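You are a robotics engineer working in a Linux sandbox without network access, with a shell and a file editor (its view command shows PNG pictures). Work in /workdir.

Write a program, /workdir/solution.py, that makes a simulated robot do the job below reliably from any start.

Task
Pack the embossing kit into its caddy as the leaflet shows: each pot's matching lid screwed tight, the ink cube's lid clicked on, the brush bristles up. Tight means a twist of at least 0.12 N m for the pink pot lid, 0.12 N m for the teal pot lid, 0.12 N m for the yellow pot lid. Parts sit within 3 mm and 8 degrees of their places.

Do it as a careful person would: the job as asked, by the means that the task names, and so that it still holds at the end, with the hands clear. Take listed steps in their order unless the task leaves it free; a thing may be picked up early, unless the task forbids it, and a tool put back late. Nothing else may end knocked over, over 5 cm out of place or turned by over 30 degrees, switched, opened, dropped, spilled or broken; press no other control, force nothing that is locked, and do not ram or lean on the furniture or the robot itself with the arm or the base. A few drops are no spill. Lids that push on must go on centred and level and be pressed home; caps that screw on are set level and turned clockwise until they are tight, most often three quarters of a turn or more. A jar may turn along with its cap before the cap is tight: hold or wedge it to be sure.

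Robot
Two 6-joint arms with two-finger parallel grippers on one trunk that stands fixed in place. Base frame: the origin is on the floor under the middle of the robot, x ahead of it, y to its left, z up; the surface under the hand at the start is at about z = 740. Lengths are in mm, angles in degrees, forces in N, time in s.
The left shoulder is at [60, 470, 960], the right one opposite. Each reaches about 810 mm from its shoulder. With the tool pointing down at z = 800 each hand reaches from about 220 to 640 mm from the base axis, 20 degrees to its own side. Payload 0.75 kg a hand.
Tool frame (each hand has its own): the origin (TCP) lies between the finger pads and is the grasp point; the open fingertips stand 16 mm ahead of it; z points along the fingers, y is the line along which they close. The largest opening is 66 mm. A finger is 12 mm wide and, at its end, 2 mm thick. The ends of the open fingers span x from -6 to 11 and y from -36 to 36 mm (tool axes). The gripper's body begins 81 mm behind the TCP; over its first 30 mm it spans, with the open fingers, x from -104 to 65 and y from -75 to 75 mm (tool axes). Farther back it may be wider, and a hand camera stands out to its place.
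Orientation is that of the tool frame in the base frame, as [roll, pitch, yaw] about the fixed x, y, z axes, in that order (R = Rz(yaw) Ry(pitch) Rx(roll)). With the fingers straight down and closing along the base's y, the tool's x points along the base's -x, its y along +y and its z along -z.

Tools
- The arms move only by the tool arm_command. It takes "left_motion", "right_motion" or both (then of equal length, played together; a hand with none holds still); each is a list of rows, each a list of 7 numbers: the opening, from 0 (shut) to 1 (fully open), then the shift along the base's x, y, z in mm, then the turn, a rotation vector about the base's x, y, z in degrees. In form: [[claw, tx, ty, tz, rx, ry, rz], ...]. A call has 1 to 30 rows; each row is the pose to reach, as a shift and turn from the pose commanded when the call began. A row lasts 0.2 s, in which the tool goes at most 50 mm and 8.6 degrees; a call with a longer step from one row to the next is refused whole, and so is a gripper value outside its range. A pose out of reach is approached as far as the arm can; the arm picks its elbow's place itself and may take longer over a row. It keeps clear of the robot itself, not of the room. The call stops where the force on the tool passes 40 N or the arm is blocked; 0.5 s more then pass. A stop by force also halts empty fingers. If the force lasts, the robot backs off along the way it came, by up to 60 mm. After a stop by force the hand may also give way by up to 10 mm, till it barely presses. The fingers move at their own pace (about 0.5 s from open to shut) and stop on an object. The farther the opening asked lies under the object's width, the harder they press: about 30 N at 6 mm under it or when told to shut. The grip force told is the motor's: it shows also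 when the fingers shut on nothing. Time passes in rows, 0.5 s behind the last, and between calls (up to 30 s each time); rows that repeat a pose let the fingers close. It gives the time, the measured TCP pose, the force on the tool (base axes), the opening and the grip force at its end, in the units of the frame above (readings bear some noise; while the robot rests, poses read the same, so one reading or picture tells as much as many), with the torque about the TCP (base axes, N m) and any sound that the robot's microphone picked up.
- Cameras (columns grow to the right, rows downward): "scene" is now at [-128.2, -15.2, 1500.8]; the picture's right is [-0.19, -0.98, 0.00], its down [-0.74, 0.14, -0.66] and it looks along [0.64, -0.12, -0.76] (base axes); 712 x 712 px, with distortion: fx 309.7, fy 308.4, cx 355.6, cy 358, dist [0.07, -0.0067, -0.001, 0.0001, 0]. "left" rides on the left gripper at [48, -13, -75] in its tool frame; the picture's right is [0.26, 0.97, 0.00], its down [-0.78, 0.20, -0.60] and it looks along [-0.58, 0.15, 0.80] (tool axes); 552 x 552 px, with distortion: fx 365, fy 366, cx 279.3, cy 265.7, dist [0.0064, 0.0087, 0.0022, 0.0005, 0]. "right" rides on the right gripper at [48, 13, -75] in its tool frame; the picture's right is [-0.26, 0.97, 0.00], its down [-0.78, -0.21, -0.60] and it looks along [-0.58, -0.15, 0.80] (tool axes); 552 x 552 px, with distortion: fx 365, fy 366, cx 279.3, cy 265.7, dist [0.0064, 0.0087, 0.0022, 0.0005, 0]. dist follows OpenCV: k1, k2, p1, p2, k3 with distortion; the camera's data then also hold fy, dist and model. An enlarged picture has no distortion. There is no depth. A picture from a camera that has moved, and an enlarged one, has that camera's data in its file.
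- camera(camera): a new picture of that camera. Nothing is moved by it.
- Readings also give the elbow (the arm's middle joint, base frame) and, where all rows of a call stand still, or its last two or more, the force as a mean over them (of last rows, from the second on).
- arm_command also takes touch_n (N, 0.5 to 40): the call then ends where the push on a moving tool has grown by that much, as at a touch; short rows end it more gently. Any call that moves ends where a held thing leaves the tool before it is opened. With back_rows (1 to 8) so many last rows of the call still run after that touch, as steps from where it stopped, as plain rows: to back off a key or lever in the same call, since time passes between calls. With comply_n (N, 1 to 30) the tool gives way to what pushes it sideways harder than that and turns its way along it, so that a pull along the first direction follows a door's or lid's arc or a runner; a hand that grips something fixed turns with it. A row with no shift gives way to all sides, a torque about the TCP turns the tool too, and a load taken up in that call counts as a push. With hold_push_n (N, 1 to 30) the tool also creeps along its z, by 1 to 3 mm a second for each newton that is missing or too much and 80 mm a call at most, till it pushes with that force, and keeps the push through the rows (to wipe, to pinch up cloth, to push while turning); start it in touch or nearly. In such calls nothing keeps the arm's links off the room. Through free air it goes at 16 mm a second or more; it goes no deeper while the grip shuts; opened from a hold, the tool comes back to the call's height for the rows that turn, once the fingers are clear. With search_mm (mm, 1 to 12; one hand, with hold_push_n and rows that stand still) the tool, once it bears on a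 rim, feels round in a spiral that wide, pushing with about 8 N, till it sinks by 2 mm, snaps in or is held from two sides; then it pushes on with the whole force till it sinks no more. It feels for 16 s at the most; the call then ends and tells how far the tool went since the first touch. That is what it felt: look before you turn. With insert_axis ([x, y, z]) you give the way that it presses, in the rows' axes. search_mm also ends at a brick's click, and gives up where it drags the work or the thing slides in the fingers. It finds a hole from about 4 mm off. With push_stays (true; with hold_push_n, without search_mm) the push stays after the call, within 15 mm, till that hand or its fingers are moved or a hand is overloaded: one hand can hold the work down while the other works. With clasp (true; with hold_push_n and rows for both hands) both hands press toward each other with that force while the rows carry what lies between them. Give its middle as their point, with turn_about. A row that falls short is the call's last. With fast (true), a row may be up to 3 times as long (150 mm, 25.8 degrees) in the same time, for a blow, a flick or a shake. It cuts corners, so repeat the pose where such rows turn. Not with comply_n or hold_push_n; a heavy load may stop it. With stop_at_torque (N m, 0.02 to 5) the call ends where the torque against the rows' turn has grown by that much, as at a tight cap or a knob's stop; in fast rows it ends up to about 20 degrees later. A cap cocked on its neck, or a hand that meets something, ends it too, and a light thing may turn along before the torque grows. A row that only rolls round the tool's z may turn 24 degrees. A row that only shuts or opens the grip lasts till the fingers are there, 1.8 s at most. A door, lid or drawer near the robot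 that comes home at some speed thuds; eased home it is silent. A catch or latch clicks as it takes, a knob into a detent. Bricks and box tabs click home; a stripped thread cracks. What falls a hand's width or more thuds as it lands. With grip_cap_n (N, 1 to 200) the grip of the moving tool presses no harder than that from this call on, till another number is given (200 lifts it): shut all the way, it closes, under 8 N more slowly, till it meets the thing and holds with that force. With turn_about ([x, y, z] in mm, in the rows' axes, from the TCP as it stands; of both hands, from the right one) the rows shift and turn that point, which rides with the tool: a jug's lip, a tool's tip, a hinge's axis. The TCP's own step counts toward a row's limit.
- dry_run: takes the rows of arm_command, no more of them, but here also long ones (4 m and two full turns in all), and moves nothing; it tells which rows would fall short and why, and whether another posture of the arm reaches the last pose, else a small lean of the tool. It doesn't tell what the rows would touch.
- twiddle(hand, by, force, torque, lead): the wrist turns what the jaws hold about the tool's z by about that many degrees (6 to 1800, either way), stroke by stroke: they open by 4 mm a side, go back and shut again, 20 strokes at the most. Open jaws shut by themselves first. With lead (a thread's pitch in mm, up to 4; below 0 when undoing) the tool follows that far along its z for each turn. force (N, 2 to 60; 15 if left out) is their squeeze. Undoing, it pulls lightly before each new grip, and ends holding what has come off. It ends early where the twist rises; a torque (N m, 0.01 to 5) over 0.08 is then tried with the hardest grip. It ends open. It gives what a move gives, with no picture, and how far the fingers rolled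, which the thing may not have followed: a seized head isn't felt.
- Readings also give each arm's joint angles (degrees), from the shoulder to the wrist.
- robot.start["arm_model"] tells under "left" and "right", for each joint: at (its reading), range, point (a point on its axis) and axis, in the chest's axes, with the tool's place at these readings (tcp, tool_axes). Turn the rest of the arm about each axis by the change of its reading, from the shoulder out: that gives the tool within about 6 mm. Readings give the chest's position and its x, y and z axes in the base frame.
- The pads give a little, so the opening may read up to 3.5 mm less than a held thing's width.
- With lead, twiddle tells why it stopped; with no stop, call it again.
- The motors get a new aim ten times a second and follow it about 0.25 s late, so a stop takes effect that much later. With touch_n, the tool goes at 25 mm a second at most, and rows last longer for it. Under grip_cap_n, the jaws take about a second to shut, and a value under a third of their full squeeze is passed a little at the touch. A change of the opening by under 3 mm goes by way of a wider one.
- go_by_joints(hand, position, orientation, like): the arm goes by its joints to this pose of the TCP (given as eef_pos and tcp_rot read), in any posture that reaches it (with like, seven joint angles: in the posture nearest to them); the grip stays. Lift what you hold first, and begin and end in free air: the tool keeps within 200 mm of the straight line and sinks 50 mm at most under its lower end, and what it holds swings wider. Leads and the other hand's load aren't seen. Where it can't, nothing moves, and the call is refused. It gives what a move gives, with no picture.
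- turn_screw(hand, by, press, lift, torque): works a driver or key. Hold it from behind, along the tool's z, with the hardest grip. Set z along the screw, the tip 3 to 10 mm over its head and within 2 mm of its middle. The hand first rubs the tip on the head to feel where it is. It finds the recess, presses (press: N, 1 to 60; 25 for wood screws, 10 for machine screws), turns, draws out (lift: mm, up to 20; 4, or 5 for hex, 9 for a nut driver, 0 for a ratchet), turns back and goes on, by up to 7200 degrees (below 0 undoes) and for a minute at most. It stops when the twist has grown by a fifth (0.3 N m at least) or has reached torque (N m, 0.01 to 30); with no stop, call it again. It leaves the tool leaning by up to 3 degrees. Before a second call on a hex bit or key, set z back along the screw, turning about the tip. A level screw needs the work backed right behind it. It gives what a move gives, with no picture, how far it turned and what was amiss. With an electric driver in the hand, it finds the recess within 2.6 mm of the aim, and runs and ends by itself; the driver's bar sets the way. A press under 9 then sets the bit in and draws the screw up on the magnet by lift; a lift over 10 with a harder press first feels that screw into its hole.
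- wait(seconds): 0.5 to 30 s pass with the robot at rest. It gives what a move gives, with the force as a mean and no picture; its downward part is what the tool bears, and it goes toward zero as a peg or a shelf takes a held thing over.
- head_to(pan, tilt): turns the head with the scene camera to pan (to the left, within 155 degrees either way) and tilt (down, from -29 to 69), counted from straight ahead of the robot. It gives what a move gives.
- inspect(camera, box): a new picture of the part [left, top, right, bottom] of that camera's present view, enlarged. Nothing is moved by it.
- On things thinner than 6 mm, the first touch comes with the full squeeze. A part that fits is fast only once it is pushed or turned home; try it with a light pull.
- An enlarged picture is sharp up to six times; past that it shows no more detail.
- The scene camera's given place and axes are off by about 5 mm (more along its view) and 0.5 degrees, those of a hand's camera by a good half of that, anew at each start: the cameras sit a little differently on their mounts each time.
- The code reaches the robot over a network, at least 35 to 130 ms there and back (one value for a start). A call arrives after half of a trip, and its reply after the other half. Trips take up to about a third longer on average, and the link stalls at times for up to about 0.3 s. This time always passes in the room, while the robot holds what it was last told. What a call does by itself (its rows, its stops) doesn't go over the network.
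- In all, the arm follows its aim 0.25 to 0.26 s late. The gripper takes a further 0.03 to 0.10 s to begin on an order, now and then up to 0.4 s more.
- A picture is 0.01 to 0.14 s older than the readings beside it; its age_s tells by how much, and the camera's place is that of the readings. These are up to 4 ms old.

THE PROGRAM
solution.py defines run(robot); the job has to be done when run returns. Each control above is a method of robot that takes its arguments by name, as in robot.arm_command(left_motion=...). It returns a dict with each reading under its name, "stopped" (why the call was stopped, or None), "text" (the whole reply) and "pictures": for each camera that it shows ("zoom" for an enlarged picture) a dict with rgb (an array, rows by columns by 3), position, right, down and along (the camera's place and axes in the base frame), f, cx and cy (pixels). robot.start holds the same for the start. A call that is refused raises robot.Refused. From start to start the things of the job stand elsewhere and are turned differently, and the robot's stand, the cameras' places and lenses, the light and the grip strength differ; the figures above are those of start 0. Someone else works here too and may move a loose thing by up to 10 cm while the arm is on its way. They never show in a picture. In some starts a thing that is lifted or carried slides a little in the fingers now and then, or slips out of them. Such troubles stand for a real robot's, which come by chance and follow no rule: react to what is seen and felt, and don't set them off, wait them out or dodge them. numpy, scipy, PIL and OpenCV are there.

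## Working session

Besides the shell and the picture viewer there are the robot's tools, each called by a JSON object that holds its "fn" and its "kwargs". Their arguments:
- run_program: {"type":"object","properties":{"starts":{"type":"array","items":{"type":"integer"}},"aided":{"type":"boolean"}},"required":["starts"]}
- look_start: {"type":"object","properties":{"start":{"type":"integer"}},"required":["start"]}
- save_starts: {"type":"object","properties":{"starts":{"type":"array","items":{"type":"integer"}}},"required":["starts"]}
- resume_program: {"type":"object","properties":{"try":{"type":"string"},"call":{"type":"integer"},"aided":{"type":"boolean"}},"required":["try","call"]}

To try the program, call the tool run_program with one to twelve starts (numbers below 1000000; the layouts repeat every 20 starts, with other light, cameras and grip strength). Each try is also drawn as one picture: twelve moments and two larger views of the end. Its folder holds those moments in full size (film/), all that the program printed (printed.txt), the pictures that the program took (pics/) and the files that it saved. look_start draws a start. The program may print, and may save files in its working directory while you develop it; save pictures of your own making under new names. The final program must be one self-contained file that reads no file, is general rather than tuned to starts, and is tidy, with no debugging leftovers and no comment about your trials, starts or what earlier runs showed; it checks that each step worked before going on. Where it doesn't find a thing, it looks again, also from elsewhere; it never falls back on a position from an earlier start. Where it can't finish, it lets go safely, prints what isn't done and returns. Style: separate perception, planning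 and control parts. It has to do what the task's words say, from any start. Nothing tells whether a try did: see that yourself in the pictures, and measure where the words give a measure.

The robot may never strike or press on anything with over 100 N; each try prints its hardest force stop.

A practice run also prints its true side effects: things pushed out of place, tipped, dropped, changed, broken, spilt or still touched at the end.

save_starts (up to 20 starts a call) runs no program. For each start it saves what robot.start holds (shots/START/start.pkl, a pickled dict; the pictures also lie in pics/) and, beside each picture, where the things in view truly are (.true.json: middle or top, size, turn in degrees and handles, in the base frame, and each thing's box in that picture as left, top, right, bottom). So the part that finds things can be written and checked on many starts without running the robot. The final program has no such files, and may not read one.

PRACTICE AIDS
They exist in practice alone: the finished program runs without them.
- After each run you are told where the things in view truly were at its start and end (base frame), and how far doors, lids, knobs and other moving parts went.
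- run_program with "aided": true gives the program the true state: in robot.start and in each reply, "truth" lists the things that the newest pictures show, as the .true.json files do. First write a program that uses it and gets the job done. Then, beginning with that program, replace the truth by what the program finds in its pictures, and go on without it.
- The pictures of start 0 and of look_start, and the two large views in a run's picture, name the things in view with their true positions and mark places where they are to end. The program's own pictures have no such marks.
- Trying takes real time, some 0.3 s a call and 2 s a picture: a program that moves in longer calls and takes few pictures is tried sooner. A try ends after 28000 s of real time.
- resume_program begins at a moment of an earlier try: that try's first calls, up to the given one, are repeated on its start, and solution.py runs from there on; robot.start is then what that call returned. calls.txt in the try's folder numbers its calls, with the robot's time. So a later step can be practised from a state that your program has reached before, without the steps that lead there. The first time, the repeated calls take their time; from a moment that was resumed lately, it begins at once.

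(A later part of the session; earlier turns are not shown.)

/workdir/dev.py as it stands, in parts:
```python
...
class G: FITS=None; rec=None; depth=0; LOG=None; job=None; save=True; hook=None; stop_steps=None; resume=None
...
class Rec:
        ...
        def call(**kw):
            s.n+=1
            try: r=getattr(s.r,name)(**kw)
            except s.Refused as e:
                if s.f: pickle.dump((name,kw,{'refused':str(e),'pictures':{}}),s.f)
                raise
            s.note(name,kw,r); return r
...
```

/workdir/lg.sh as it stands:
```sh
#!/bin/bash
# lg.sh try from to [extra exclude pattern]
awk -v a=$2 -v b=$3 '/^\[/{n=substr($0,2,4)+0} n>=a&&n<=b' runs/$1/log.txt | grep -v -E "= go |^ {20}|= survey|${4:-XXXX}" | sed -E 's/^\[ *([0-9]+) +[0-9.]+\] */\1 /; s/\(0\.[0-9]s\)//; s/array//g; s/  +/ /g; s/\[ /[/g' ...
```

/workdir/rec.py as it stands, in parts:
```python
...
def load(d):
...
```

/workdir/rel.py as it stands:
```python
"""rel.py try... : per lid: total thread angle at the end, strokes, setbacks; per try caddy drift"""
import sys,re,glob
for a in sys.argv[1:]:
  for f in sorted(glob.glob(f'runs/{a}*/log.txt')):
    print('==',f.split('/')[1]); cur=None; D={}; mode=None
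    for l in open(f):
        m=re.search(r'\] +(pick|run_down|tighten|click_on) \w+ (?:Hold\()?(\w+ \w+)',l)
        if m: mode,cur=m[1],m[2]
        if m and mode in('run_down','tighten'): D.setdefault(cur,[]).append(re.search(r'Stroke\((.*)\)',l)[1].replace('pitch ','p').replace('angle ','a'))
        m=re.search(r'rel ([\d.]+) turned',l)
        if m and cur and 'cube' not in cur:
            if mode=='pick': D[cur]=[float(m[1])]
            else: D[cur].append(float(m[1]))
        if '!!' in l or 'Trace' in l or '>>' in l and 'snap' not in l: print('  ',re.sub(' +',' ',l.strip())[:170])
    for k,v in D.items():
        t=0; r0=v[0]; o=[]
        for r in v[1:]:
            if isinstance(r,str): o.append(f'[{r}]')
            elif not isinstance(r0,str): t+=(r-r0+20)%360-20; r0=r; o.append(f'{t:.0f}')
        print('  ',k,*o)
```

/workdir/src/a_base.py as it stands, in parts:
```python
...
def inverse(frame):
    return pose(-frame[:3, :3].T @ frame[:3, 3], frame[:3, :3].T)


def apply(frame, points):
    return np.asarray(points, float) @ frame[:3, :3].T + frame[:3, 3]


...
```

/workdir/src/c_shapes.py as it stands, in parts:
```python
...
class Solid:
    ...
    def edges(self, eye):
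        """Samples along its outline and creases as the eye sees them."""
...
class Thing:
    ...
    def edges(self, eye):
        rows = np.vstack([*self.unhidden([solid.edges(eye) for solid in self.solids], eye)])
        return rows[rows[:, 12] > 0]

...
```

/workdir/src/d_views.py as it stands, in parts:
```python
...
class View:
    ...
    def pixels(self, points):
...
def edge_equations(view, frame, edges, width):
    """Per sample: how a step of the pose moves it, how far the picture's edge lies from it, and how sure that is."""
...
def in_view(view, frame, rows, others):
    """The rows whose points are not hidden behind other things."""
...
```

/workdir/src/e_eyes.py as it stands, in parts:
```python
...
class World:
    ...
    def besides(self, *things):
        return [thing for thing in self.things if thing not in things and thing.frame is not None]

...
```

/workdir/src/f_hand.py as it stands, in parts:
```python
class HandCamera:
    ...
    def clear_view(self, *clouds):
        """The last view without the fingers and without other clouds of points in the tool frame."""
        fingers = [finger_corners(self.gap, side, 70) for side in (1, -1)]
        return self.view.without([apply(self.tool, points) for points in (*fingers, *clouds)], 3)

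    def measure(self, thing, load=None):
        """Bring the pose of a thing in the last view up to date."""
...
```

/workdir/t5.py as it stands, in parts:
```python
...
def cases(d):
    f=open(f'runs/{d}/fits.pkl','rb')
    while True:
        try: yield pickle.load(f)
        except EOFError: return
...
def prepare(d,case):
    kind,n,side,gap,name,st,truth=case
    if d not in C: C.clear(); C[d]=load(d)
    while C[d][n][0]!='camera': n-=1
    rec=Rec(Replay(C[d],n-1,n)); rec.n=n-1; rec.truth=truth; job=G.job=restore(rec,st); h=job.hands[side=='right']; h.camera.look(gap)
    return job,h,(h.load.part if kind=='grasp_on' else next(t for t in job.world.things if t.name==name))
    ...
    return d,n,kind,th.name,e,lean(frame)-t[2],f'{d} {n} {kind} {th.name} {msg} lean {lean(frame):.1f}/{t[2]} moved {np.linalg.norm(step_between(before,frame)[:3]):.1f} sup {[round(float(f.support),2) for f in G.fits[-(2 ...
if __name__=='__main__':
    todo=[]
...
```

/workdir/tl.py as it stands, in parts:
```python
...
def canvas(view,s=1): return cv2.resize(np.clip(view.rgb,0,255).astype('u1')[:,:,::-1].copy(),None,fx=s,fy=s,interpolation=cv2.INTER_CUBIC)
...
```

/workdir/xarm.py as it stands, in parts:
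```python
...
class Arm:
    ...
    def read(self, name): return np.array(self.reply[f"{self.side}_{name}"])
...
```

```bash
cd /workdir; python rel.py 046 | cut -c1-200; W=200 ./lg.sh 046_start45 0 75 "home_in|= press|= grip"; python t5.py 046_start45 | head -30
```

```text
== 046_start42
   [ 470 876.0] !! measure the yellow pot is not where it was
   [ 477 886.4] !! measure the yellow pot is not where it was
   [ 484 896.7] !! measure the yellow pot is not where it was
   pink lid [right p0 a270] 261 430 434 [right p-15 a36] 450 450 450
   teal lid [right p0 a270] 256 423 439 [right p-15 a36] 449 449 449
   yellow lid [right p0 a270] 265 434 436 [right p-15 a36] 450 449 449
== 046_start43
   pink lid [right p0 a270] 264 435 439 [right p-20 a36] 451 451 450
   teal lid [left p0 a270] 266 433 440 [left p-20 a36] 450 450 450
   yellow lid [left p0 a270] 266 435 439 [left p-15 a36] 450 451 451
== 046_start44
   pink lid [left p0 a270] 263 434 441 [right p-20 a36] 449 449 450
   teal lid [left p0 a270] 266 434 437 [right p-20 a36] 450 450 450
   yellow lid [left p-10 a90] 89 179 268 357 431 437 441 [left p-20 a36] 450 450 451
== 046_start45
   [ 314 628.2] !! measure the teal pot is not where it was
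   [ 323 645.2] !! measure the teal pot is not where it was
   [ 332 662.1] !! measure the teal pot is not where it was
   [ 510 976.4] !! measure the yellow pot is not where it was
   [ 517 988.9] !! measure the yellow pot is not where it was
   [ 524 1001.4] !! measure the yellow pot is not where it was
   [ 675 1277.1] !! measure the ink cube is not where it was
   [ 681 1290.3] !! measure the ink cube is not where it was
   [ 687 1303.6] !! measure the ink cube is not where it was
   [ 693 1316.9] !! measure the ink cube is not where it was
   [ 699 1330.1] !! measure the ink cube is not where it was
   [ 705 1343.5] !! measure the ink cube is not where it was
   [ 711 1356.8] !! measure the ink cube is not where it was
   [ 717 1370.1] !! measure the ink cube is not where it was
   [ 723 1383.4] !! measure the ink cube is not where it was
   [ 729 1396.7] !! measure the ink cube is not where it was
   [ 735 1410.1] !! measure the ink cube is not where it was
   [ 741 1423.4] !! measure the ink cube is not where it was
   pink lid [right p0 a270] 267 433 440 [left p-20 a36] 450 450 450
   teal lid [right p0 a270] 267 437 438 [right p-15 a36] 450 450 450
   yellow lid [right p0 a270] 266 431 441 [right p-15 a36] 450 450 450
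== 046_start46
   [ 164 340.7] !! measure the yellow pot is not where it was
   pink lid [right p0 a270] 264 434 438 [right p-15 a36] 451 451 451
   teal lid [right p0 a270] 266 435 439 [right p-20 a36] 449 449 449
   yellow lid [right p-20 a72] 70 141 211 281 352 422 433 436 436 436 [right p-20 a36] 450 449 449
== 046_start48
   pink lid [left p-30 a48] 47 92 138 185 231 279 323 368 416 430 432 433 433 432 [left p-30 a36] 450 450 450
   teal lid [right p-20 a48] 47 95 142 190 237 284 332 379 426 432 434 435 435 435 [right p-25 a36] 450 450 450
   yellow lid [right p0 a270] 267 436 438 [right p-20 a36] 450 450 450
0 STEP
13 calibrate left
16 = calibrate True sup 0.96 like 0.84 shown 0.98 doubt 0.00 errors [-0.3 0. -0. 2.7 0.5 2.9 -0.4 -5.9 0.1 0.4 2.2 1. -0.1 0. -0. ] worst 0.2 
19 = calibrate True sup 0.99 like 0.64 shown 1.00 doubt 0.00 errors [-0.5 0. 0.2 3.4 0.3 2.2 -0.5 -6.1 0.3 0. 2.6 0.6 0.2 0.3 -0. ] worst 0.3 
23 = calibrate True sup 0.94 like 0.67 shown 0.93 doubt 0.00 errors [-0.7 0.1 -0. 3.2 0.5 2.1 2.3 -4.8 0. 0.1 2.7 0.5 0.3 0.3 -0. ] worst 1.0 
26 = calibrate True sup 0.95 like 0.68 shown 1.00 doubt 0.00 errors [-0.8 0.3 -0.2 3.3 0.5 2.1 2. -4.1 0.7 -0. 2.7 0.5 0.3 0.4 -0. ] worst 1.1 
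29 = calibrate True sup 0.99 like 0.71 shown 1.00 doubt 0.00 errors [-0.7 0.3 -0.3 3.3 0.5 2.1 1.7 -4.4 1.2 -0. 2.7 0.5 0.2 0.4 -0. ] worst 1.0 
33 = calibrate True sup 0.99 like 0.75 shown 0.95 doubt 0.00 errors [-0.7 0.3 -0.2 3.3 0.5 2.1 1.6 -4.5 1. -0. 2.7 0.5 0.2 0.4 -0. ] worst 1.1 
33 STEP
38 calibrate right
40 = calibrate True sup 0.99 like 0.72 shown 0.92 doubt 0.00 errors [-0.5 0.1 0. 0.9 1.8 0.4 7.3 -1.6 0.1 -3.1 -2.8 0.4 0. -0. 0. ] worst 0.2 
43 = calibrate True sup 0.97 like 0.67 shown 0.97 doubt 0.00 errors [-0.3 0.2 -0.2 0.9 2.5 0.6 9.8 -1.5 -1.4 -2.3 -2.9 -1. 0.1 -0.4 0. ] worst 7.2 
47 = calibrate True sup 0.96 like 0.81 shown 0.94 doubt 0.00 errors [-0.1 0.1 -0.3 0.9 2.7 0.7 11.2 -2.4 -1.6 -2.7 -2.9 0. -0.1 -0.3 0. ] worst 8.7 
51 = calibrate True sup 0.98 like 0.82 shown 0.95 doubt 0.00 errors [-0.2 -0.1 -0.1 0.9 2.6 0.7 10.6 -2.1 -2.3 -2.8 -2.9 0.2 -0. -0.3 0. ] worst 8.9 
53 = calibrate True sup 0.98 like 0.84 shown 0.85 doubt 0.00 errors [-0.2 -0.2 -0. 0.9 2.5 0.7 10.7 -1.8 -2.3 -2.7 -2.8 0.3 -0. -0.3 0. ] worst 9.0 
56 = calibrate True sup 0.98 like 0.79 shown 0.94 doubt 0.00 errors [-0.2 -0.1 -0.1 0.9 2.5 0.7 10.8 -1.9 -2.1 -2.7 -2.8 0.4 0. -0.3 0. ] worst 9.0 
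56 STEP
61 carry pink pot
61 pick left Hold(pink pot,left,pitch 0,cost 0.2)
63 = measure pink pot sup 0.85 like 0.30 shown 1.00 doubt 0.00 at [416.7 209.3 773.1] lean 0.0 ERR [0.2 -0. 0.1] tilt 0 
73 = lower () left 0.5 miss [-0.49 0.43 0.53] turn [0.4 0.7 -0. ] F [-3.2 2.2 4.1] 
73 = come_down miss [-0.4 0.4 0.5 0.4 0.7 -0. ] 
[ 0.4  0.5 -1.5] 046_start45 311 grasp_on teal lid  lean 4.3/0 moved 1.8 sup [0.97, 0.97, 0.97, 0.97, 0.97, 0.97, 0.73] 0.2s
[-0.4 -0.1 -1.3] 046_start45 314 grasp_on teal lid  lean 0.2/4 moved 0.4 sup [0.95, 0.95, 0.65, 0.9, 0.95, 0.93, 0.95] 0.2s
[ 0.1  0.1 -0. ] 046_start45 314 measure teal pot FAIL lean 0.8/0 moved 0.0 sup [0.29, 0.29] 0.1s
[ 1.1  0.  -2.4] 046_start45 320 grasp_on teal lid  lean 4.5/0 moved 0.6 sup [0.97, 0.93, 0.58, 0.97, 0.97, 0.97, 0.72] 0.2s
[-1.   0.  -0.6] 046_start45 323 grasp_on teal lid  lean 0.3/4 moved 0.5 sup [0.96, 0.96, 0.67, 0.96, 0.94, 0.96, 0.95] 0.1s
[ 0.1  0.1 -0. ] 046_start45 323 measure teal pot FAIL lean 0.8/0 moved 0.0 sup [0.29, 0.29] 0.1s
[ 0.6  0.1 -2.1] 046_start45 329 grasp_on teal lid  lean 4.6/0 moved 0.6 sup [0.93, 0.93, 0.56, 0.97, 0.93, 0.97, 0.75] 0.2s
[ 0.  -0.2 -1.3] 046_start45 332 grasp_on teal lid  lean 0.1/4 moved 0.4 sup [0.94, 0.94, 0.65, 0.96, 0.94, 0.94, 0.95] 0.2s
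[ 0.1  0.1 -0. ] 046_start45 332 measure teal pot FAIL lean 0.8/0 moved 0.0 sup [0.3, 0.3] 0.1s
[ 0.8  0.8 -1.8] 046_start45 338 grasp_on teal lid  lean 4.6/0 moved 0.5 sup [0.97, 0.95, 0.57, 0.97, 0.95, 0.97, 0.75] 0.2s
[-0.   0.1 -0.3] 046_start45 510 measure yellow pot FAIL lean 0.6/0 moved 0.0 sup [0.25, 0.25] 0.1s
[-0.   0.1 -0.3] 046_start45 517 measure yellow pot FAIL lean 0.6/0 moved 0.0 sup [0.21, 0.21] 0.1s
[ 0.   0.1 -0.3] 046_start45 524 measure yellow pot FAIL lean 0.6/0 moved 0.0 sup [0.24, 0.24] 0.1s
[ 0.5 -0.   0.3] 046_start45 675 measure ink cube FAIL lean 0.1/0 moved 0.0 sup [0.8, 0.8] 0.1s
[ 0.5 -0.   0.3] 046_start45 681 measure ink cube FAIL lean 0.1/0 moved 0.0 sup [0.79, 0.79] 0.1s
[ 0.5 -0.   0.3] 046_start45 687 measure ink cube FAIL lean 0.1/0 moved 0.0 sup [0.8, 0.8] 0.1s
[ 0.5 -0.   0.3] 046_start45 693 measure ink cube FAIL lean 0.1/0 moved 0.0 sup [0.8, 0.8] 0.1s
[ 0.5 -0.   0.3] 046_start45 699 measure ink cube FAIL lean 0.1/0 moved 0.0 sup [0.79, 0.79] 0.1s
[ 0.5 -0.   0.3] 046_start45 705 measure ink cube FAIL lean 0.1/0 moved 0.0 sup [0.8, 0.8] 0.1s
[ 0.5 -0.   0.3] 046_start45 711 measure ink cube FAIL lean 0.1/0 moved 0.0 sup [0.8, 0.8] 0.1s
[ 0.5 -0.   0.3] 046_start45 717 measure ink cube FAIL lean 0.1/0 moved 0.0 sup [0.8, 0.8] 0.1s
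[ 0.5 -0.   0.3] 046_start45 723 measure ink cube FAIL lean 0.1/0 moved 0.0 sup [0.8, 0.8] 0.1s
[ 0.5 -0.   0.3] 046_start45 729 measure ink cube FAIL lean 0.1/0 moved 0.0 sup [0.79, 0.79] 0.1s
[ 0.5 -0.   0.3] 046_start45 735 measure ink cube FAIL lean 0.1/0 moved 0.0 sup [0.8, 0.8] 0.1s
[ 0.5 -0.   0.3] 046_start45 741 measure ink cube FAIL lean 0.1/0 moved 0.0 sup [0.8, 0.8] 0.1s
[ 0.2 -1.2 -0.1] 046_start45 757 grasp_on brush  lean 5.7/1 moved 1.2 sup [0.75, 0.81, 0.83, 0.76, 0.76, 0.76, 0.44] 0.2s
92 fits; mean abs [0.54 0.35 0.56 0.84]
```

```bash
cd /workdir && cat > t14.py <<'EOF'
"""t14.py try:call,call... : measure cases: raw crop, samples by support, colour names -> v/a.png"""
import sys; A=sys.argv[1:]; sys.argv=['x']
exec(open('t5.py').read().split("if __name__")[0])
cols=[]
for a in A:
    d,_,c=a.partition(':')
    for k in cases(d):
        if str(k[1]) in c.split(',') and k[0]=='measure':
            job,h,th=prepare(d,k); cam=h.camera; v=cam.clear_view(*([h.load.cage] if h.load else [])); w=job.world
            try: cam.measure(th,h.load); f=th.frame
            except Setback: f=G.fits[-1].frame
            print(d,k[1],th.name,v.gain,[(round(float(x.support),2),round(float(x.likeness),2),round(float(x.shown),2)) for x in G.fits[-2:]])
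            e=in_view(v,f,th.edges(apply(inverse(f),v.eye)),w.besides(th,w.board)); _,miss,sure,vis=edge_equations(v,f,e,2); s=2
            raw=canvas(v,s); im=raw.copy()
            for u,su,vi,wt in zip(v.pixels(apply(f,e[:,:3])),sure,vis,e[:,12]):
                cv2.circle(im,tuple(((u+.5)*s).astype(int).tolist()),1+int(wt>.25)+int(wt>.8),(255,0,0) if not vi else (0,255,0) if su>.5 else (0,0,255),-1)
            u=np.clip((v.pixels(f[:3,3])*s).astype(int)-170,0,1104-340); cols.append(np.vstack([x[u[1]:u[1]+340,u[0]:u[0]+340] for x in(raw,im,cv2.resize(PAL[v.colours],None,fx=2,fy=2,interpolation=0))]))
cv2.imwrite('v/a.png',np.hstack(cols))
EOF
python t14.py 046_start45:314,510,675 046_start42:470 046_start46:164
```

```text
046_start45 314 teal pot [1.08 1.09 1.17] [(0.29, 0.55, 0.81), (0.29, 0.55, 0.81)]
046_start45 510 yellow pot [1.08 1.09 1.17] [(0.25, 0.55, 0.86), (0.25, 0.55, 0.86)]
046_start45 675 ink cube [1.16 1.19 1.29] [(0.8, -0.16, 1.0), (0.8, -0.16, 1.0)]
046_start42 470 yellow pot [1.12 1.15 1.22] [(0.29, 0.56, 0.85), (0.29, 0.56, 0.85)]
046_start46 164 yellow pot [1.17 1.23 1.3 ] [(0.11, -0.4, 1.0), (0.11, -0.36, 1.0)]
```

View /workdir/v/a.png

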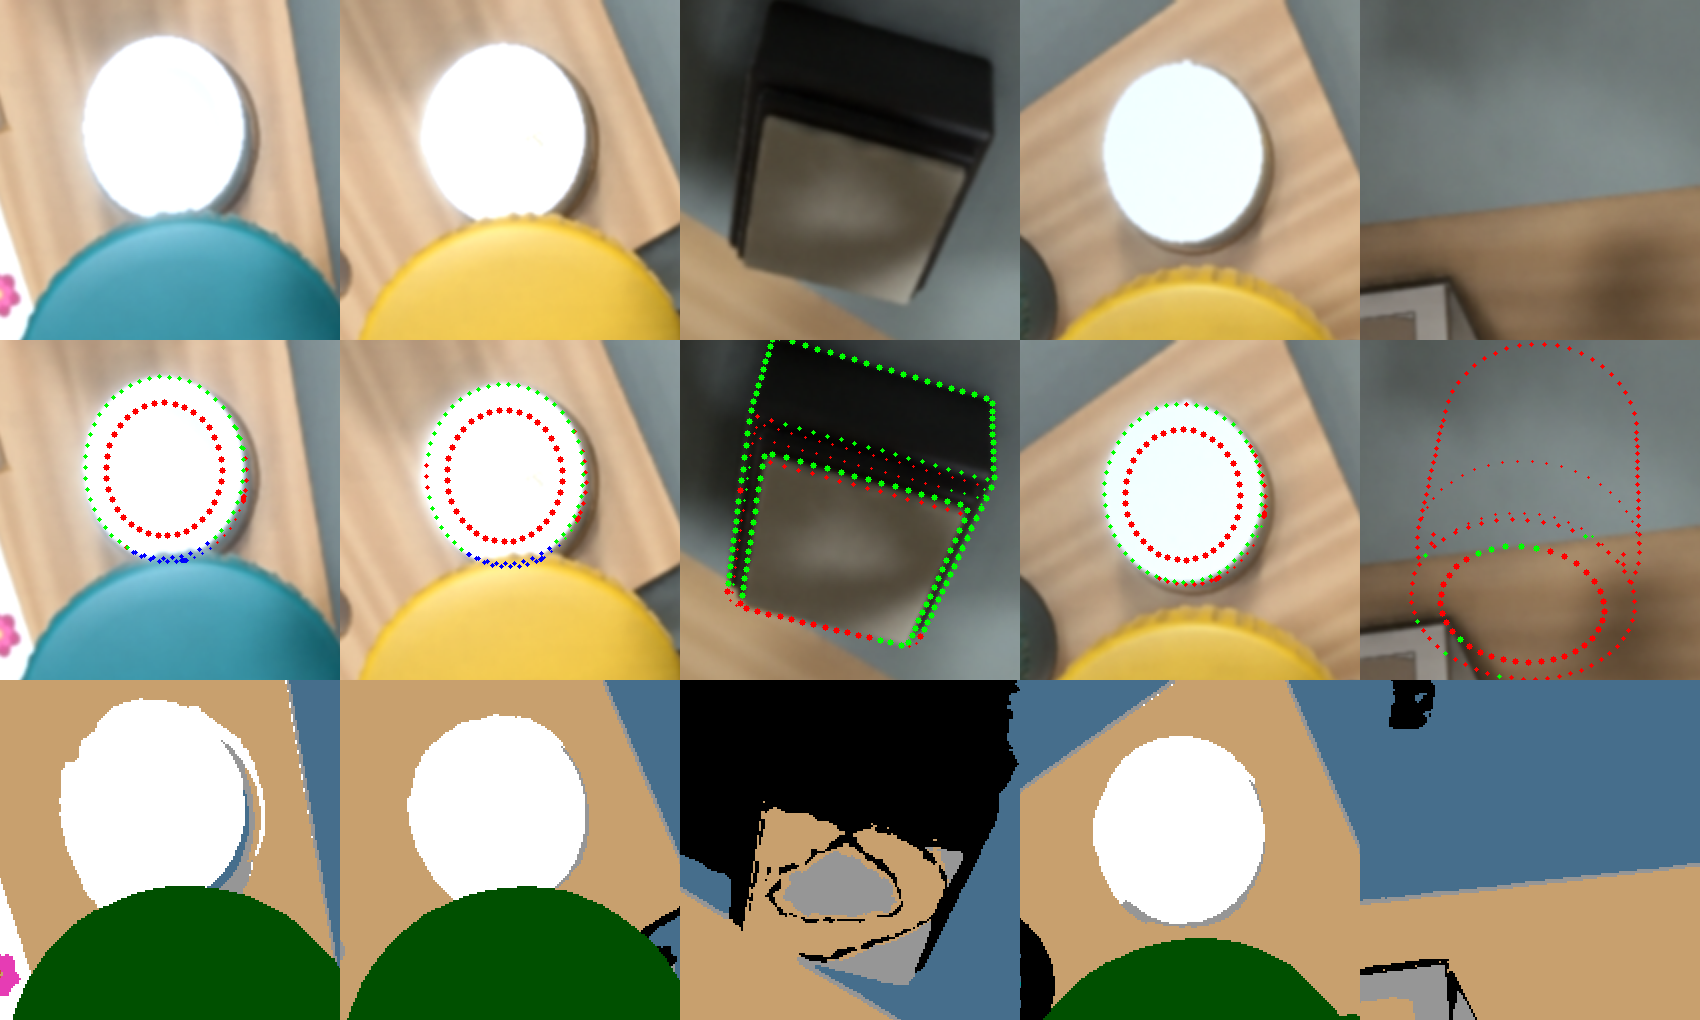

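```bash
cd /workdir && cat src/f_hand.py && cat src/d_views.py
```

```text
class HandCamera:
    """Measures the things near a hand, and by the caddy and the fingers where that hand truly is."""

    def __init__(self, robot, world, model):
        self.robot, self.world, self.model = robot, world, model
        self.gains, self.sightings = [], []
        self.view = self.joints = self.gap = None

    @property
    def tool(self):
        return self.model.tool(self.joints)

    def look(self, gap):
        side = self.model.side
        picture = self.robot.camera(camera=side)["pictures"][side]
        self.joints, self.gap = self.model.chain.solve(pose_of_camera(picture) @ inverse(self.model.mount)), gap
        self.view = View(picture, self.model.camera(self.joints), np.median(self.gains or [np.ones(3)], 0))

    def clear_view(self, *clouds):
        """The last view without the fingers and without other clouds of points in the tool frame."""
        fingers = [finger_corners(self.gap, side, 70) for side in (1, -1)]
        return self.view.without([apply(self.tool, points) for points in (*fingers, *clouds)], 3)

    def measure(self, thing, load=None):
        """Bring the pose of a thing in the last view up to date."""
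        world, view = self.world, self.clear_view(*([load.cage] if load else []))
        seated = thing in world.parts and world.sits(thing)
        if seated or thing is world.caddy:
            start, others = levelled(thing.frame), world.besides(thing, world.board)
            freedom = spread_of([5, 5, (4 if thing.under else 0.2) if seated else 1], [0.2, 0.2, 2])
            fit = max((fit_thing(view, thing, start, others, 8, freedom, width=width) for width in (4, 10)),
                      key=lambda fit: fit.support)
        else:
            fit = best_fit(world, view, thing, [thing.frame], 10)
        if fit.support < 0.45 or fit.likeness < 0:
            raise Setback(f"the {thing.name} is not where it was")
        if seated:
            world.move(world.caddy, nudged(world.caddy.frame, step_between(world.place_of(thing), fit.frame)[:2]))
        world.move(thing, fit.frame)

    def grasp_on(self, load):
        """The tool's pose in the frame of the part that it holds, as the last view shows it."""
        view, expected = self.clear_view().placed(inverse(self.tool) @ self.view.frame), inverse(load.grasp)
        pivoted = [about(PADS, Y * angle) @ expected for angle in range(-32, 33, 4)]
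        fits = [fit_thing(view, load.part, expected, [], 1, BETWEEN_FINGERS, width=2),
                fit_thing(view, load.part, expected, [], 8, BETWEEN_FINGERS, pivoted, width=4),
                *(fit_thing(view, load.part, start, [], 8, BETWEEN_FINGERS) for start in pivoted[2::3])]
        fit = max(fits, key=lambda fit: fit.support - np.sqrt(np.linalg.norm(step_between(expected, fit.frame))) / 20)
        if fit.support < 0.4:
            raise Setback(f"the {load.part.name} is not to be made out in the hand")
        return inverse(fuse(fit.frame, fit.spread, squared_up(fit.frame, load.part), BETWEEN_FINGERS))

    def calibrate(self):
        """Improve the arm's model by the fingers and the caddy in the last view; tells whether both were seen."""
        view, caddy = self.view, self.world.caddy
        edges = finger_edges(self.gap, apply(inverse(self.tool), view.eye))
        fingers = fit_edges(view, lambda _: edges, best_shifted(view, [self.tool], edges, 36), self.tool,
                            spread_of(5, 0.05), 6)
        if fingers.support < 0.5:
            return False
        self.learn(fingers.frame, fingers.spread + spread_of(0.2, 20), self.model.tool)
        rolls = [nudged(caddy.frame, np.r_[0, 0, 0, roll * view.frame[:3, 2]]) for roll in (-10, -5, 5, 10)]
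        seen = fit_thing(self.clear_view(), caddy, caddy.frame, self.world.besides(caddy, self.world.board), 50,
                         spread_of(40, 10), rolls)
        if seen.support < 0.7:
            return False
        self.learn(seen.frame, seen.spread, lambda _: caddy.frame)
        self.gains.append(balance_on_board(self.clear_view(), self.world))
        return True

    def learn(self, seen, spread, truth):
        """Fit the model's errors to all sightings, with one more of a frame whose true pose is known."""
        model = self.model
        weights = np.linalg.inv(np.linalg.cholesky(spread))
        self.sightings.append((self.joints, inverse(self.view.frame) @ seen, weights, truth))

        def misfit(errors):
            model.errors = errors * model.ERROR_SIZES
            return np.r_[errors, self.misses().ravel()]

        misfit(least_squares(misfit, model.errors / model.ERROR_SIZES, loss="soft_l1", f_scale=3, max_nfev=40).x)
        self.view = self.view.placed(model.camera(self.joints))

    def misses(self):
        """How far each sighting is from what the model makes of it, in standard deviations."""
        return np.array([weights @ step_between(self.model.camera(q) @ seen, truth(q))
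                         for q, seen, weights, truth in self.sightings])


PADS = np.array([3.4, 0, 10])
BETWEEN_FINGERS = spread_of([6, 0.5, 6], [1, 12, 1])


def squared_up(frame, part):
    """The pose in the tool frame that a part takes when the fingers close on it."""
    across = max([*frame[:3, :2].T, *-frame[:3, :2].T], key=lambda axis: axis[1])
    if part.round:
        across = unit(Y - frame[1, 2] * frame[:3, 2])
    return nudged(frame, np.r_[-frame[1, 3] * Y, np.degrees(np.cross(across, Y))])


# ---------------------------------------------------------------- perception: fitting things to pictures

BOARD_RGB = np.array([136, 150, 152])
FOUND = 0.5         # the least quality of a fit that is believed


class View:
    """A picture with its lens, its colours balanced, and the believed pose of its camera."""

    def __init__(self, picture, frame, gain=np.ones(3)):
        self.rgb = cv2.GaussianBlur((picture["rgb"] * gain).astype(np.float32), (0, 0), 0.8)
        self.focal = np.array([picture["f"], picture.get("fy", picture["f"])])
        self.centre = np.array([picture["cx"], picture["cy"]])
        self.dist = picture.get("dist")
        self.frame, self.gain = frame, gain
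        self.tones, self.colours = np.log(self.rgb + 30), self.name_colours()

    @property
    def eye(self):
        return self.frame[:3, 3]

    def name_colours(self):
        red, green, blue = cv2.split(self.rgb)
        overexposed = red > 248 * self.gain[0]
        red = np.where(overexposed, np.maximum(red, 1.13 * green), red)
        hue, vivid, bright = cv2.split(cv2.cvtColor(cv2.merge([red, green, blue]), cv2.COLOR_RGB2HSV))
        rules = [(bright < 0.5, UNSEEN),
                 ((hue > 280) & (hue < 356) & (vivid > 0.22) & (bright > 50), PINK),
                 ((hue > 160) & (hue < 205) & (vivid > 0.3) & (bright > 28), TEAL),
                 ((hue > 35) & (hue < 70) & (vivid > np.interp(hue, [35, 42, 50], [0.68, 0.46, 0.3]))
                  & (bright > 50), YELLOW),
                 ((hue < 24) & (vivid > 0.33) & (bright > 115), RED),
                 (((hue > 350) | (hue < 25)) & (vivid > 0.33) & (bright > 30), BROWN),
                 ((bright < 50) | (bright < 90) & (vivid < 0.25), BLACK),
                 ((hue < 55) & (vivid > 0.22), WOOD),
                 ((hue > 120) & (hue < 240) & (vivid > 0.04) & (bright < 185), SLATE),
                 ((vivid < 0.22) & (bright > 170), WHITE),
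                 (vivid < 0.22, GREY)]
        return np.select(*zip(*rules), OTHER).astype(np.uint8)

    def pixels(self, points):
        local = apply(inverse(self.frame), points)
        xy = np.clip(local[..., :2] / np.maximum(local[..., 2:], 1.0), -9, 9)
        if self.dist is not None:
            x, y = xy[..., 0], xy[..., 1]
            k1, k2, p1, p2, k3 = self.dist
            r2 = np.minimum(x * x + y * y, 3.0)
            radial = 1 + r2 * (k1 + r2 * (k2 + r2 * k3))
            xy = np.stack([x * radial + 2 * p1 * x * y + p2 * (r2 + 2 * x * x),
                           y * radial + 2 * p2 * x * y + p1 * (r2 + 2 * y * y)], -1)
        return xy * self.focal + self.centre

    def scale(self, point):
        """Pixels per millimetre at a point."""
        return self.focal[0] / max(apply(inverse(self.frame), point)[2], 30)

    def moved(self, frame, shift, plane):
        """The frame moved in a plane (two columns) so that its picture shifts by so many pixels."""
        slopes = self.pixels(frame[:3, 3] + plane.T) - self.pixels(frame[:3, 3])
        return nudged(frame, plane @ np.linalg.lstsq(slopes.T, shift, rcond=None)[0])

    def tones_at(self, pixels):
        return cv2.remap(self.tones, pixels.astype(np.float32), None, cv2.INTER_LINEAR)

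    def rgb_at(self, points):
        """The colours of those of the points that are in view."""
        pixels = self.pixels(points)[None].astype(np.float32)
        return cv2.remap(self.rgb, pixels, None, cv2.INTER_NEAREST)[self.colours_at(pixels) != UNSEEN]

    def colours_at(self, pixels):
        return cv2.remap(self.colours, pixels.astype(np.float32), None, cv2.INTER_NEAREST, borderValue=UNSEEN)

    def placed(self, frame):
        view = copy.copy(self)
        view.frame = frame
        return view

    def without_black(self):
        view = copy.copy(self)
        view.colours = np.where(self.colours == BLACK, UNSEEN, self.colours).astype(np.uint8)
        return view

    def without(self, clouds, margin=1):
        """The same view with whatever lies within these clouds of points left out."""
        view = copy.copy(self)
        view.colours = self.colours.copy()
        for points in clouds:
            outline = cv2.convexHull(self.pixels(points).astype(np.int32))
            cv2.fillConvexPoly(view.colours, outline, UNSEEN)
            cv2.polylines(view.colours, [outline], True, UNSEEN, int(2 * margin))
        return view


def spread_of(shift, turn_angle):
    """Covariance of a pose from standard deviations along and about the three axes."""
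    return np.diag(np.r_[np.broadcast_to(shift, 3), np.broadcast_to(turn_angle, 3)].astype(float) ** 2)


def spread_along(step):
    step = np.r_[step, np.zeros(6 - len(step))]
    return np.outer(step, step)


def fuse(frame, spread, other, other_spread):
    """Two estimates of a pose made into one."""
    trust = spread @ np.linalg.inv(spread + other_spread)
    return nudged(frame, trust @ step_between(frame, other))


def edge_pixels(view, frame, edges):
    """Where the samples fall in the picture, and their inward normals there."""
    at = view.pixels(apply(frame, edges[:, :3]))
    along = view.pixels(apply(frame, edges[:, :3] + 0.2 * edges[:, 3:6])) - at
    inward = view.pixels(apply(frame, edges[:, :3] + 0.2 * edges[:, 6:9])) - at
    normal = unit(np.c_[-along[:, 1], along[:, 0]])
    return at, normal * np.sign(np.sum(normal * inward, 1))[:, None]


def edge_contrast(view, edges, at, normal, reach):
    """Relative rise of each sample's colour mix across the given pixels (samples x places x 2)."""
    inner, outer = at + reach * normal[:, None], at - reach * normal[:, None]
    change = view.tones_at(inner) - view.tones_at(outer)
    rise = np.maximum(change @ edges[:, 9:12, None].astype(np.float32), 0)[..., 0]
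    any_change = ~edges[:, 9:12].any(1)
    rise[any_change] = np.sqrt(change[any_change] ** 2 @ BRIGHTER)
    seen = (view.colours_at(inner) != UNSEEN) & (view.colours_at(outer) != UNSEEN)
    return seen * rise, seen


def shifts_within(radius, stride):
    ticks = np.arange(-int(radius / stride), int(radius / stride) + 1) * stride
    return np.stack(np.meshgrid(ticks, ticks), -1).reshape(-1, 2)


def edge_match(view, frame, edges, shifts, stride):
    """Per shift, how well the picture's edges bear out the samples (-0.25 to 0.75)."""
    at, normal = edge_pixels(view, frame, edges)
    rise, seen = edge_contrast(view, edges, at[:, None] + shifts, normal, stride * 0.9)
    return edges[:, 12] @ (rise ** 2 / (rise ** 2 + 0.2 ** 2) - 0.25 * seen) / edges[:, 12].sum()


def best_shifted(view, frames, edges, radius):
    """Of some poses, each shifted across the picture, the one whose edges match best."""
    stride = max(2.0, radius / 12)
    shifts = shifts_within(radius, stride)
    scores = np.array([edge_match(view, frame, edges, shifts, stride) for frame in frames])
    which, shift = np.unravel_index(np.argmax(scores), scores.shape)
    return view.moved(frames[which], shifts[shift], view.frame[:3, :2])


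def edge_equations(view, frame, edges, width):
    """Per sample: how a step of the pose moves it, how far the picture's edge lies from it, and how sure that is."""
    at, normal = edge_pixels(view, frame, edges)
    offsets = np.linspace(-2.5, 2.5, 21) * width
    rise, seen = edge_contrast(view, edges, at[:, None] + offsets[:, None] * normal[:, None], normal,
                               max(1.0, width / 3))
    pull = rise ** 4 * np.exp(-0.5 * (offsets / width) ** 2)
    miss = pull @ offsets / (pull.sum(1) + 1e-12)
    peak = pull.max(1) ** 0.5
    visible = seen[:, 6:15].all(1)
    sure = peak / (peak + 0.04 ** 2) * visible / (1 + (miss / (0.7 * width)) ** 4)
    points = apply(frame, edges[:, :3])
    slopes = np.sum((view.pixels(points[:, None] + 0.1 * np.eye(3)) - at[:, None]) * normal[:, None], 2) / 0.1
    return np.c_[slopes, np.radians(np.cross(points - frame[:3, 3], slopes))], miss, sure, visible


class Fit:
    """A pose fitted to a picture: its covariance and the share of the expected edges that were found."""

    def __init__(self, frame, spread=None, support=0.0):
        self.frame, self.spread, self.support = frame, spread, support
        self.likeness = self.shown = 0.0        # how well the colours agree, and the share that is in view
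        self.doubt = self.credit = 0.0          # how far it would float, and how usual its attitude is

    @property
    def quality(self):
        return (self.support + self.likeness) / 2 * min(1.0, 0.5 + self.shown) - self.doubt

    @property
    def merit(self):
        return self.quality + self.credit * (self.quality > FOUND)


def fit_edges(view, outline, frame, expected, freedom, width):
    """Move an outline onto the picture's edges, searching ever more narrowly."""
    restraint = np.linalg.inv(freedom)
    for width in [*np.geomspace(max(width, 2), 2, 2 + int(np.log2(max(width, 2)))), 2]:
        edges = outline(frame)
        if len(edges) < 12:
            return Fit(frame)
        for _ in range(4):
            slopes, miss, sure, visible = edge_equations(view, frame, edges, width)
            weight = sure * edges[:, 12] / width ** 2
            information = slopes.T @ (slopes * weight[:, None]) + restraint
            push = slopes.T @ (weight * miss) + restraint @ step_between(frame, expected)
            frame = nudged(frame, np.linalg.solve(information, push))
    spread = np.linalg.inv(information) + spread_of(0.2, 0.15)
    return Fit(frame, spread, (sure > 0.5) @ edges[:, 12] / (visible @ edges[:, 12] + 2))


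def colour_match(view, thing, frame, skin, shifts):
    """Per shift, how well the picture's colours bear out the thing (-1 to 1), and the share that is in view."""
    points = apply(frame, skin[:, :3])
    weight = np.sum(unit(view.eye - points) * (skin[:, 3:6] @ frame[:3, :3].T), 1) * (skin[:, 6] != OTHER)
    weight /= weight.sum() + 1e-9
    seen = view.colours_at(view.pixels(points)[:, None] + shifts)
    outline = view.pixels(apply(frame, thing.cage))
    around = outline[np.argmax(outline @ COMPASS.T, 0)] + COMPASS * view.scale(frame[:3, 3]) * (1 + thing.radius / 10)
    around = np.vstack([around, (around + np.roll(around, 1, 0)) / 2])
    spill = np.mean(view.colours_at(around[:, None] + shifts) == thing.colour, 0)
    return weight @ BEARS_OUT[skin[:, 6:].astype(int), seen] - 0.7 * spill, weight @ (seen != UNSEEN)


def in_view(view, frame, rows, others):
    """The rows whose points are not hidden behind other things."""
    way = unit(view.eye - frame[:3, 3])
    reach = np.linalg.norm(rows[:, :3], axis=1).max(initial=0)
    for other in others:
        if np.linalg.norm(np.cross(other.frame[:3, 3] - frame[:3, 3], way)) < reach + other.radius:
            rows = rows[~other.blocks(apply(frame, rows[:, :3]), view.eye)]
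    return rows


def fit_thing(view, thing, frame, others, leeway, freedom=spread_of(12, 12), variants=(), width=12):
    """Fit a thing that lies within some millimetres of a pose, or of variants of it, and judge the fit."""
    def outline(at):
        return in_view(view, frame, thing.edges(apply(inverse(at), view.eye)), others)

    radius, edges = leeway * view.scale(frame[:3, 3]), outline(frame)
    if len(edges) < 12:
        return Fit(frame)
    start = best_shifted(view, [frame, *variants], edges, radius)
    fit = fit_edges(view, outline, start, pose(frame[:3, 3], start[:3, :3]), freedom, min(radius / 2, width))
    whole = thing.skin(apply(inverse(fit.frame), view.eye))
    skin = in_view(view, frame, whole, others)
    if fit.spread is None or len(skin) < 5:
        return Fit(frame)
    match, shown = colour_match(view, thing, fit.frame, skin, np.zeros((1, 2)))
    fit.likeness, fit.shown = match[0] / max(shown[0], 0.1), shown[0] * len(skin) / len(whole)
    fit.spread += spread_along((fit.frame[:3, 3] - view.eye) * 0.4 / thing.breadth) + spread_of(0, 15 / thing.radius)
    return fit


def likely_poses(view, thing, attitudes, spots, cell, count=6):
    """The poses in the cells round some spots at which the picture suits the thing best."""
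    found = []
    for spot in spots:
        middle = spot + Z * thing.height / 4
        stride = 0.075 * cell * view.scale(middle)
        shifts = shifts_within(8.5 * stride, stride)
        if np.mean(view.colours_at(view.pixels(middle) + shifts[None]) == thing.colour) < 0.02:
            continue
        for attitude in attitudes:
            frame = thing.resting(spot, attitude)
            eye = apply(inverse(frame), view.eye)
            skin = thing.skin(eye)
            match = colour_match(view, thing, frame, skin[::1 + len(skin) // 200], shifts)[0]
            if match.max() < -0.5:
                break
            if match.max() > 0:
                near = shifts[match > 0]
                match = match[match > 0] + 2 * edge_match(view, frame, thing.edges(eye), near, stride)
                found.append((match.max(), frame, near[np.argmax(match)]))
    found.sort(key=lambda entry: -entry[0])
    poses = []
    for _, frame, shift in found[:60]:
        frame = view.moved(frame, shift, np.eye(3)[:, :2])
        if all(np.linalg.norm(step_between(frame, other)) > 25 for other in poses):
            poses.append(frame)
    return poses[:count]
```

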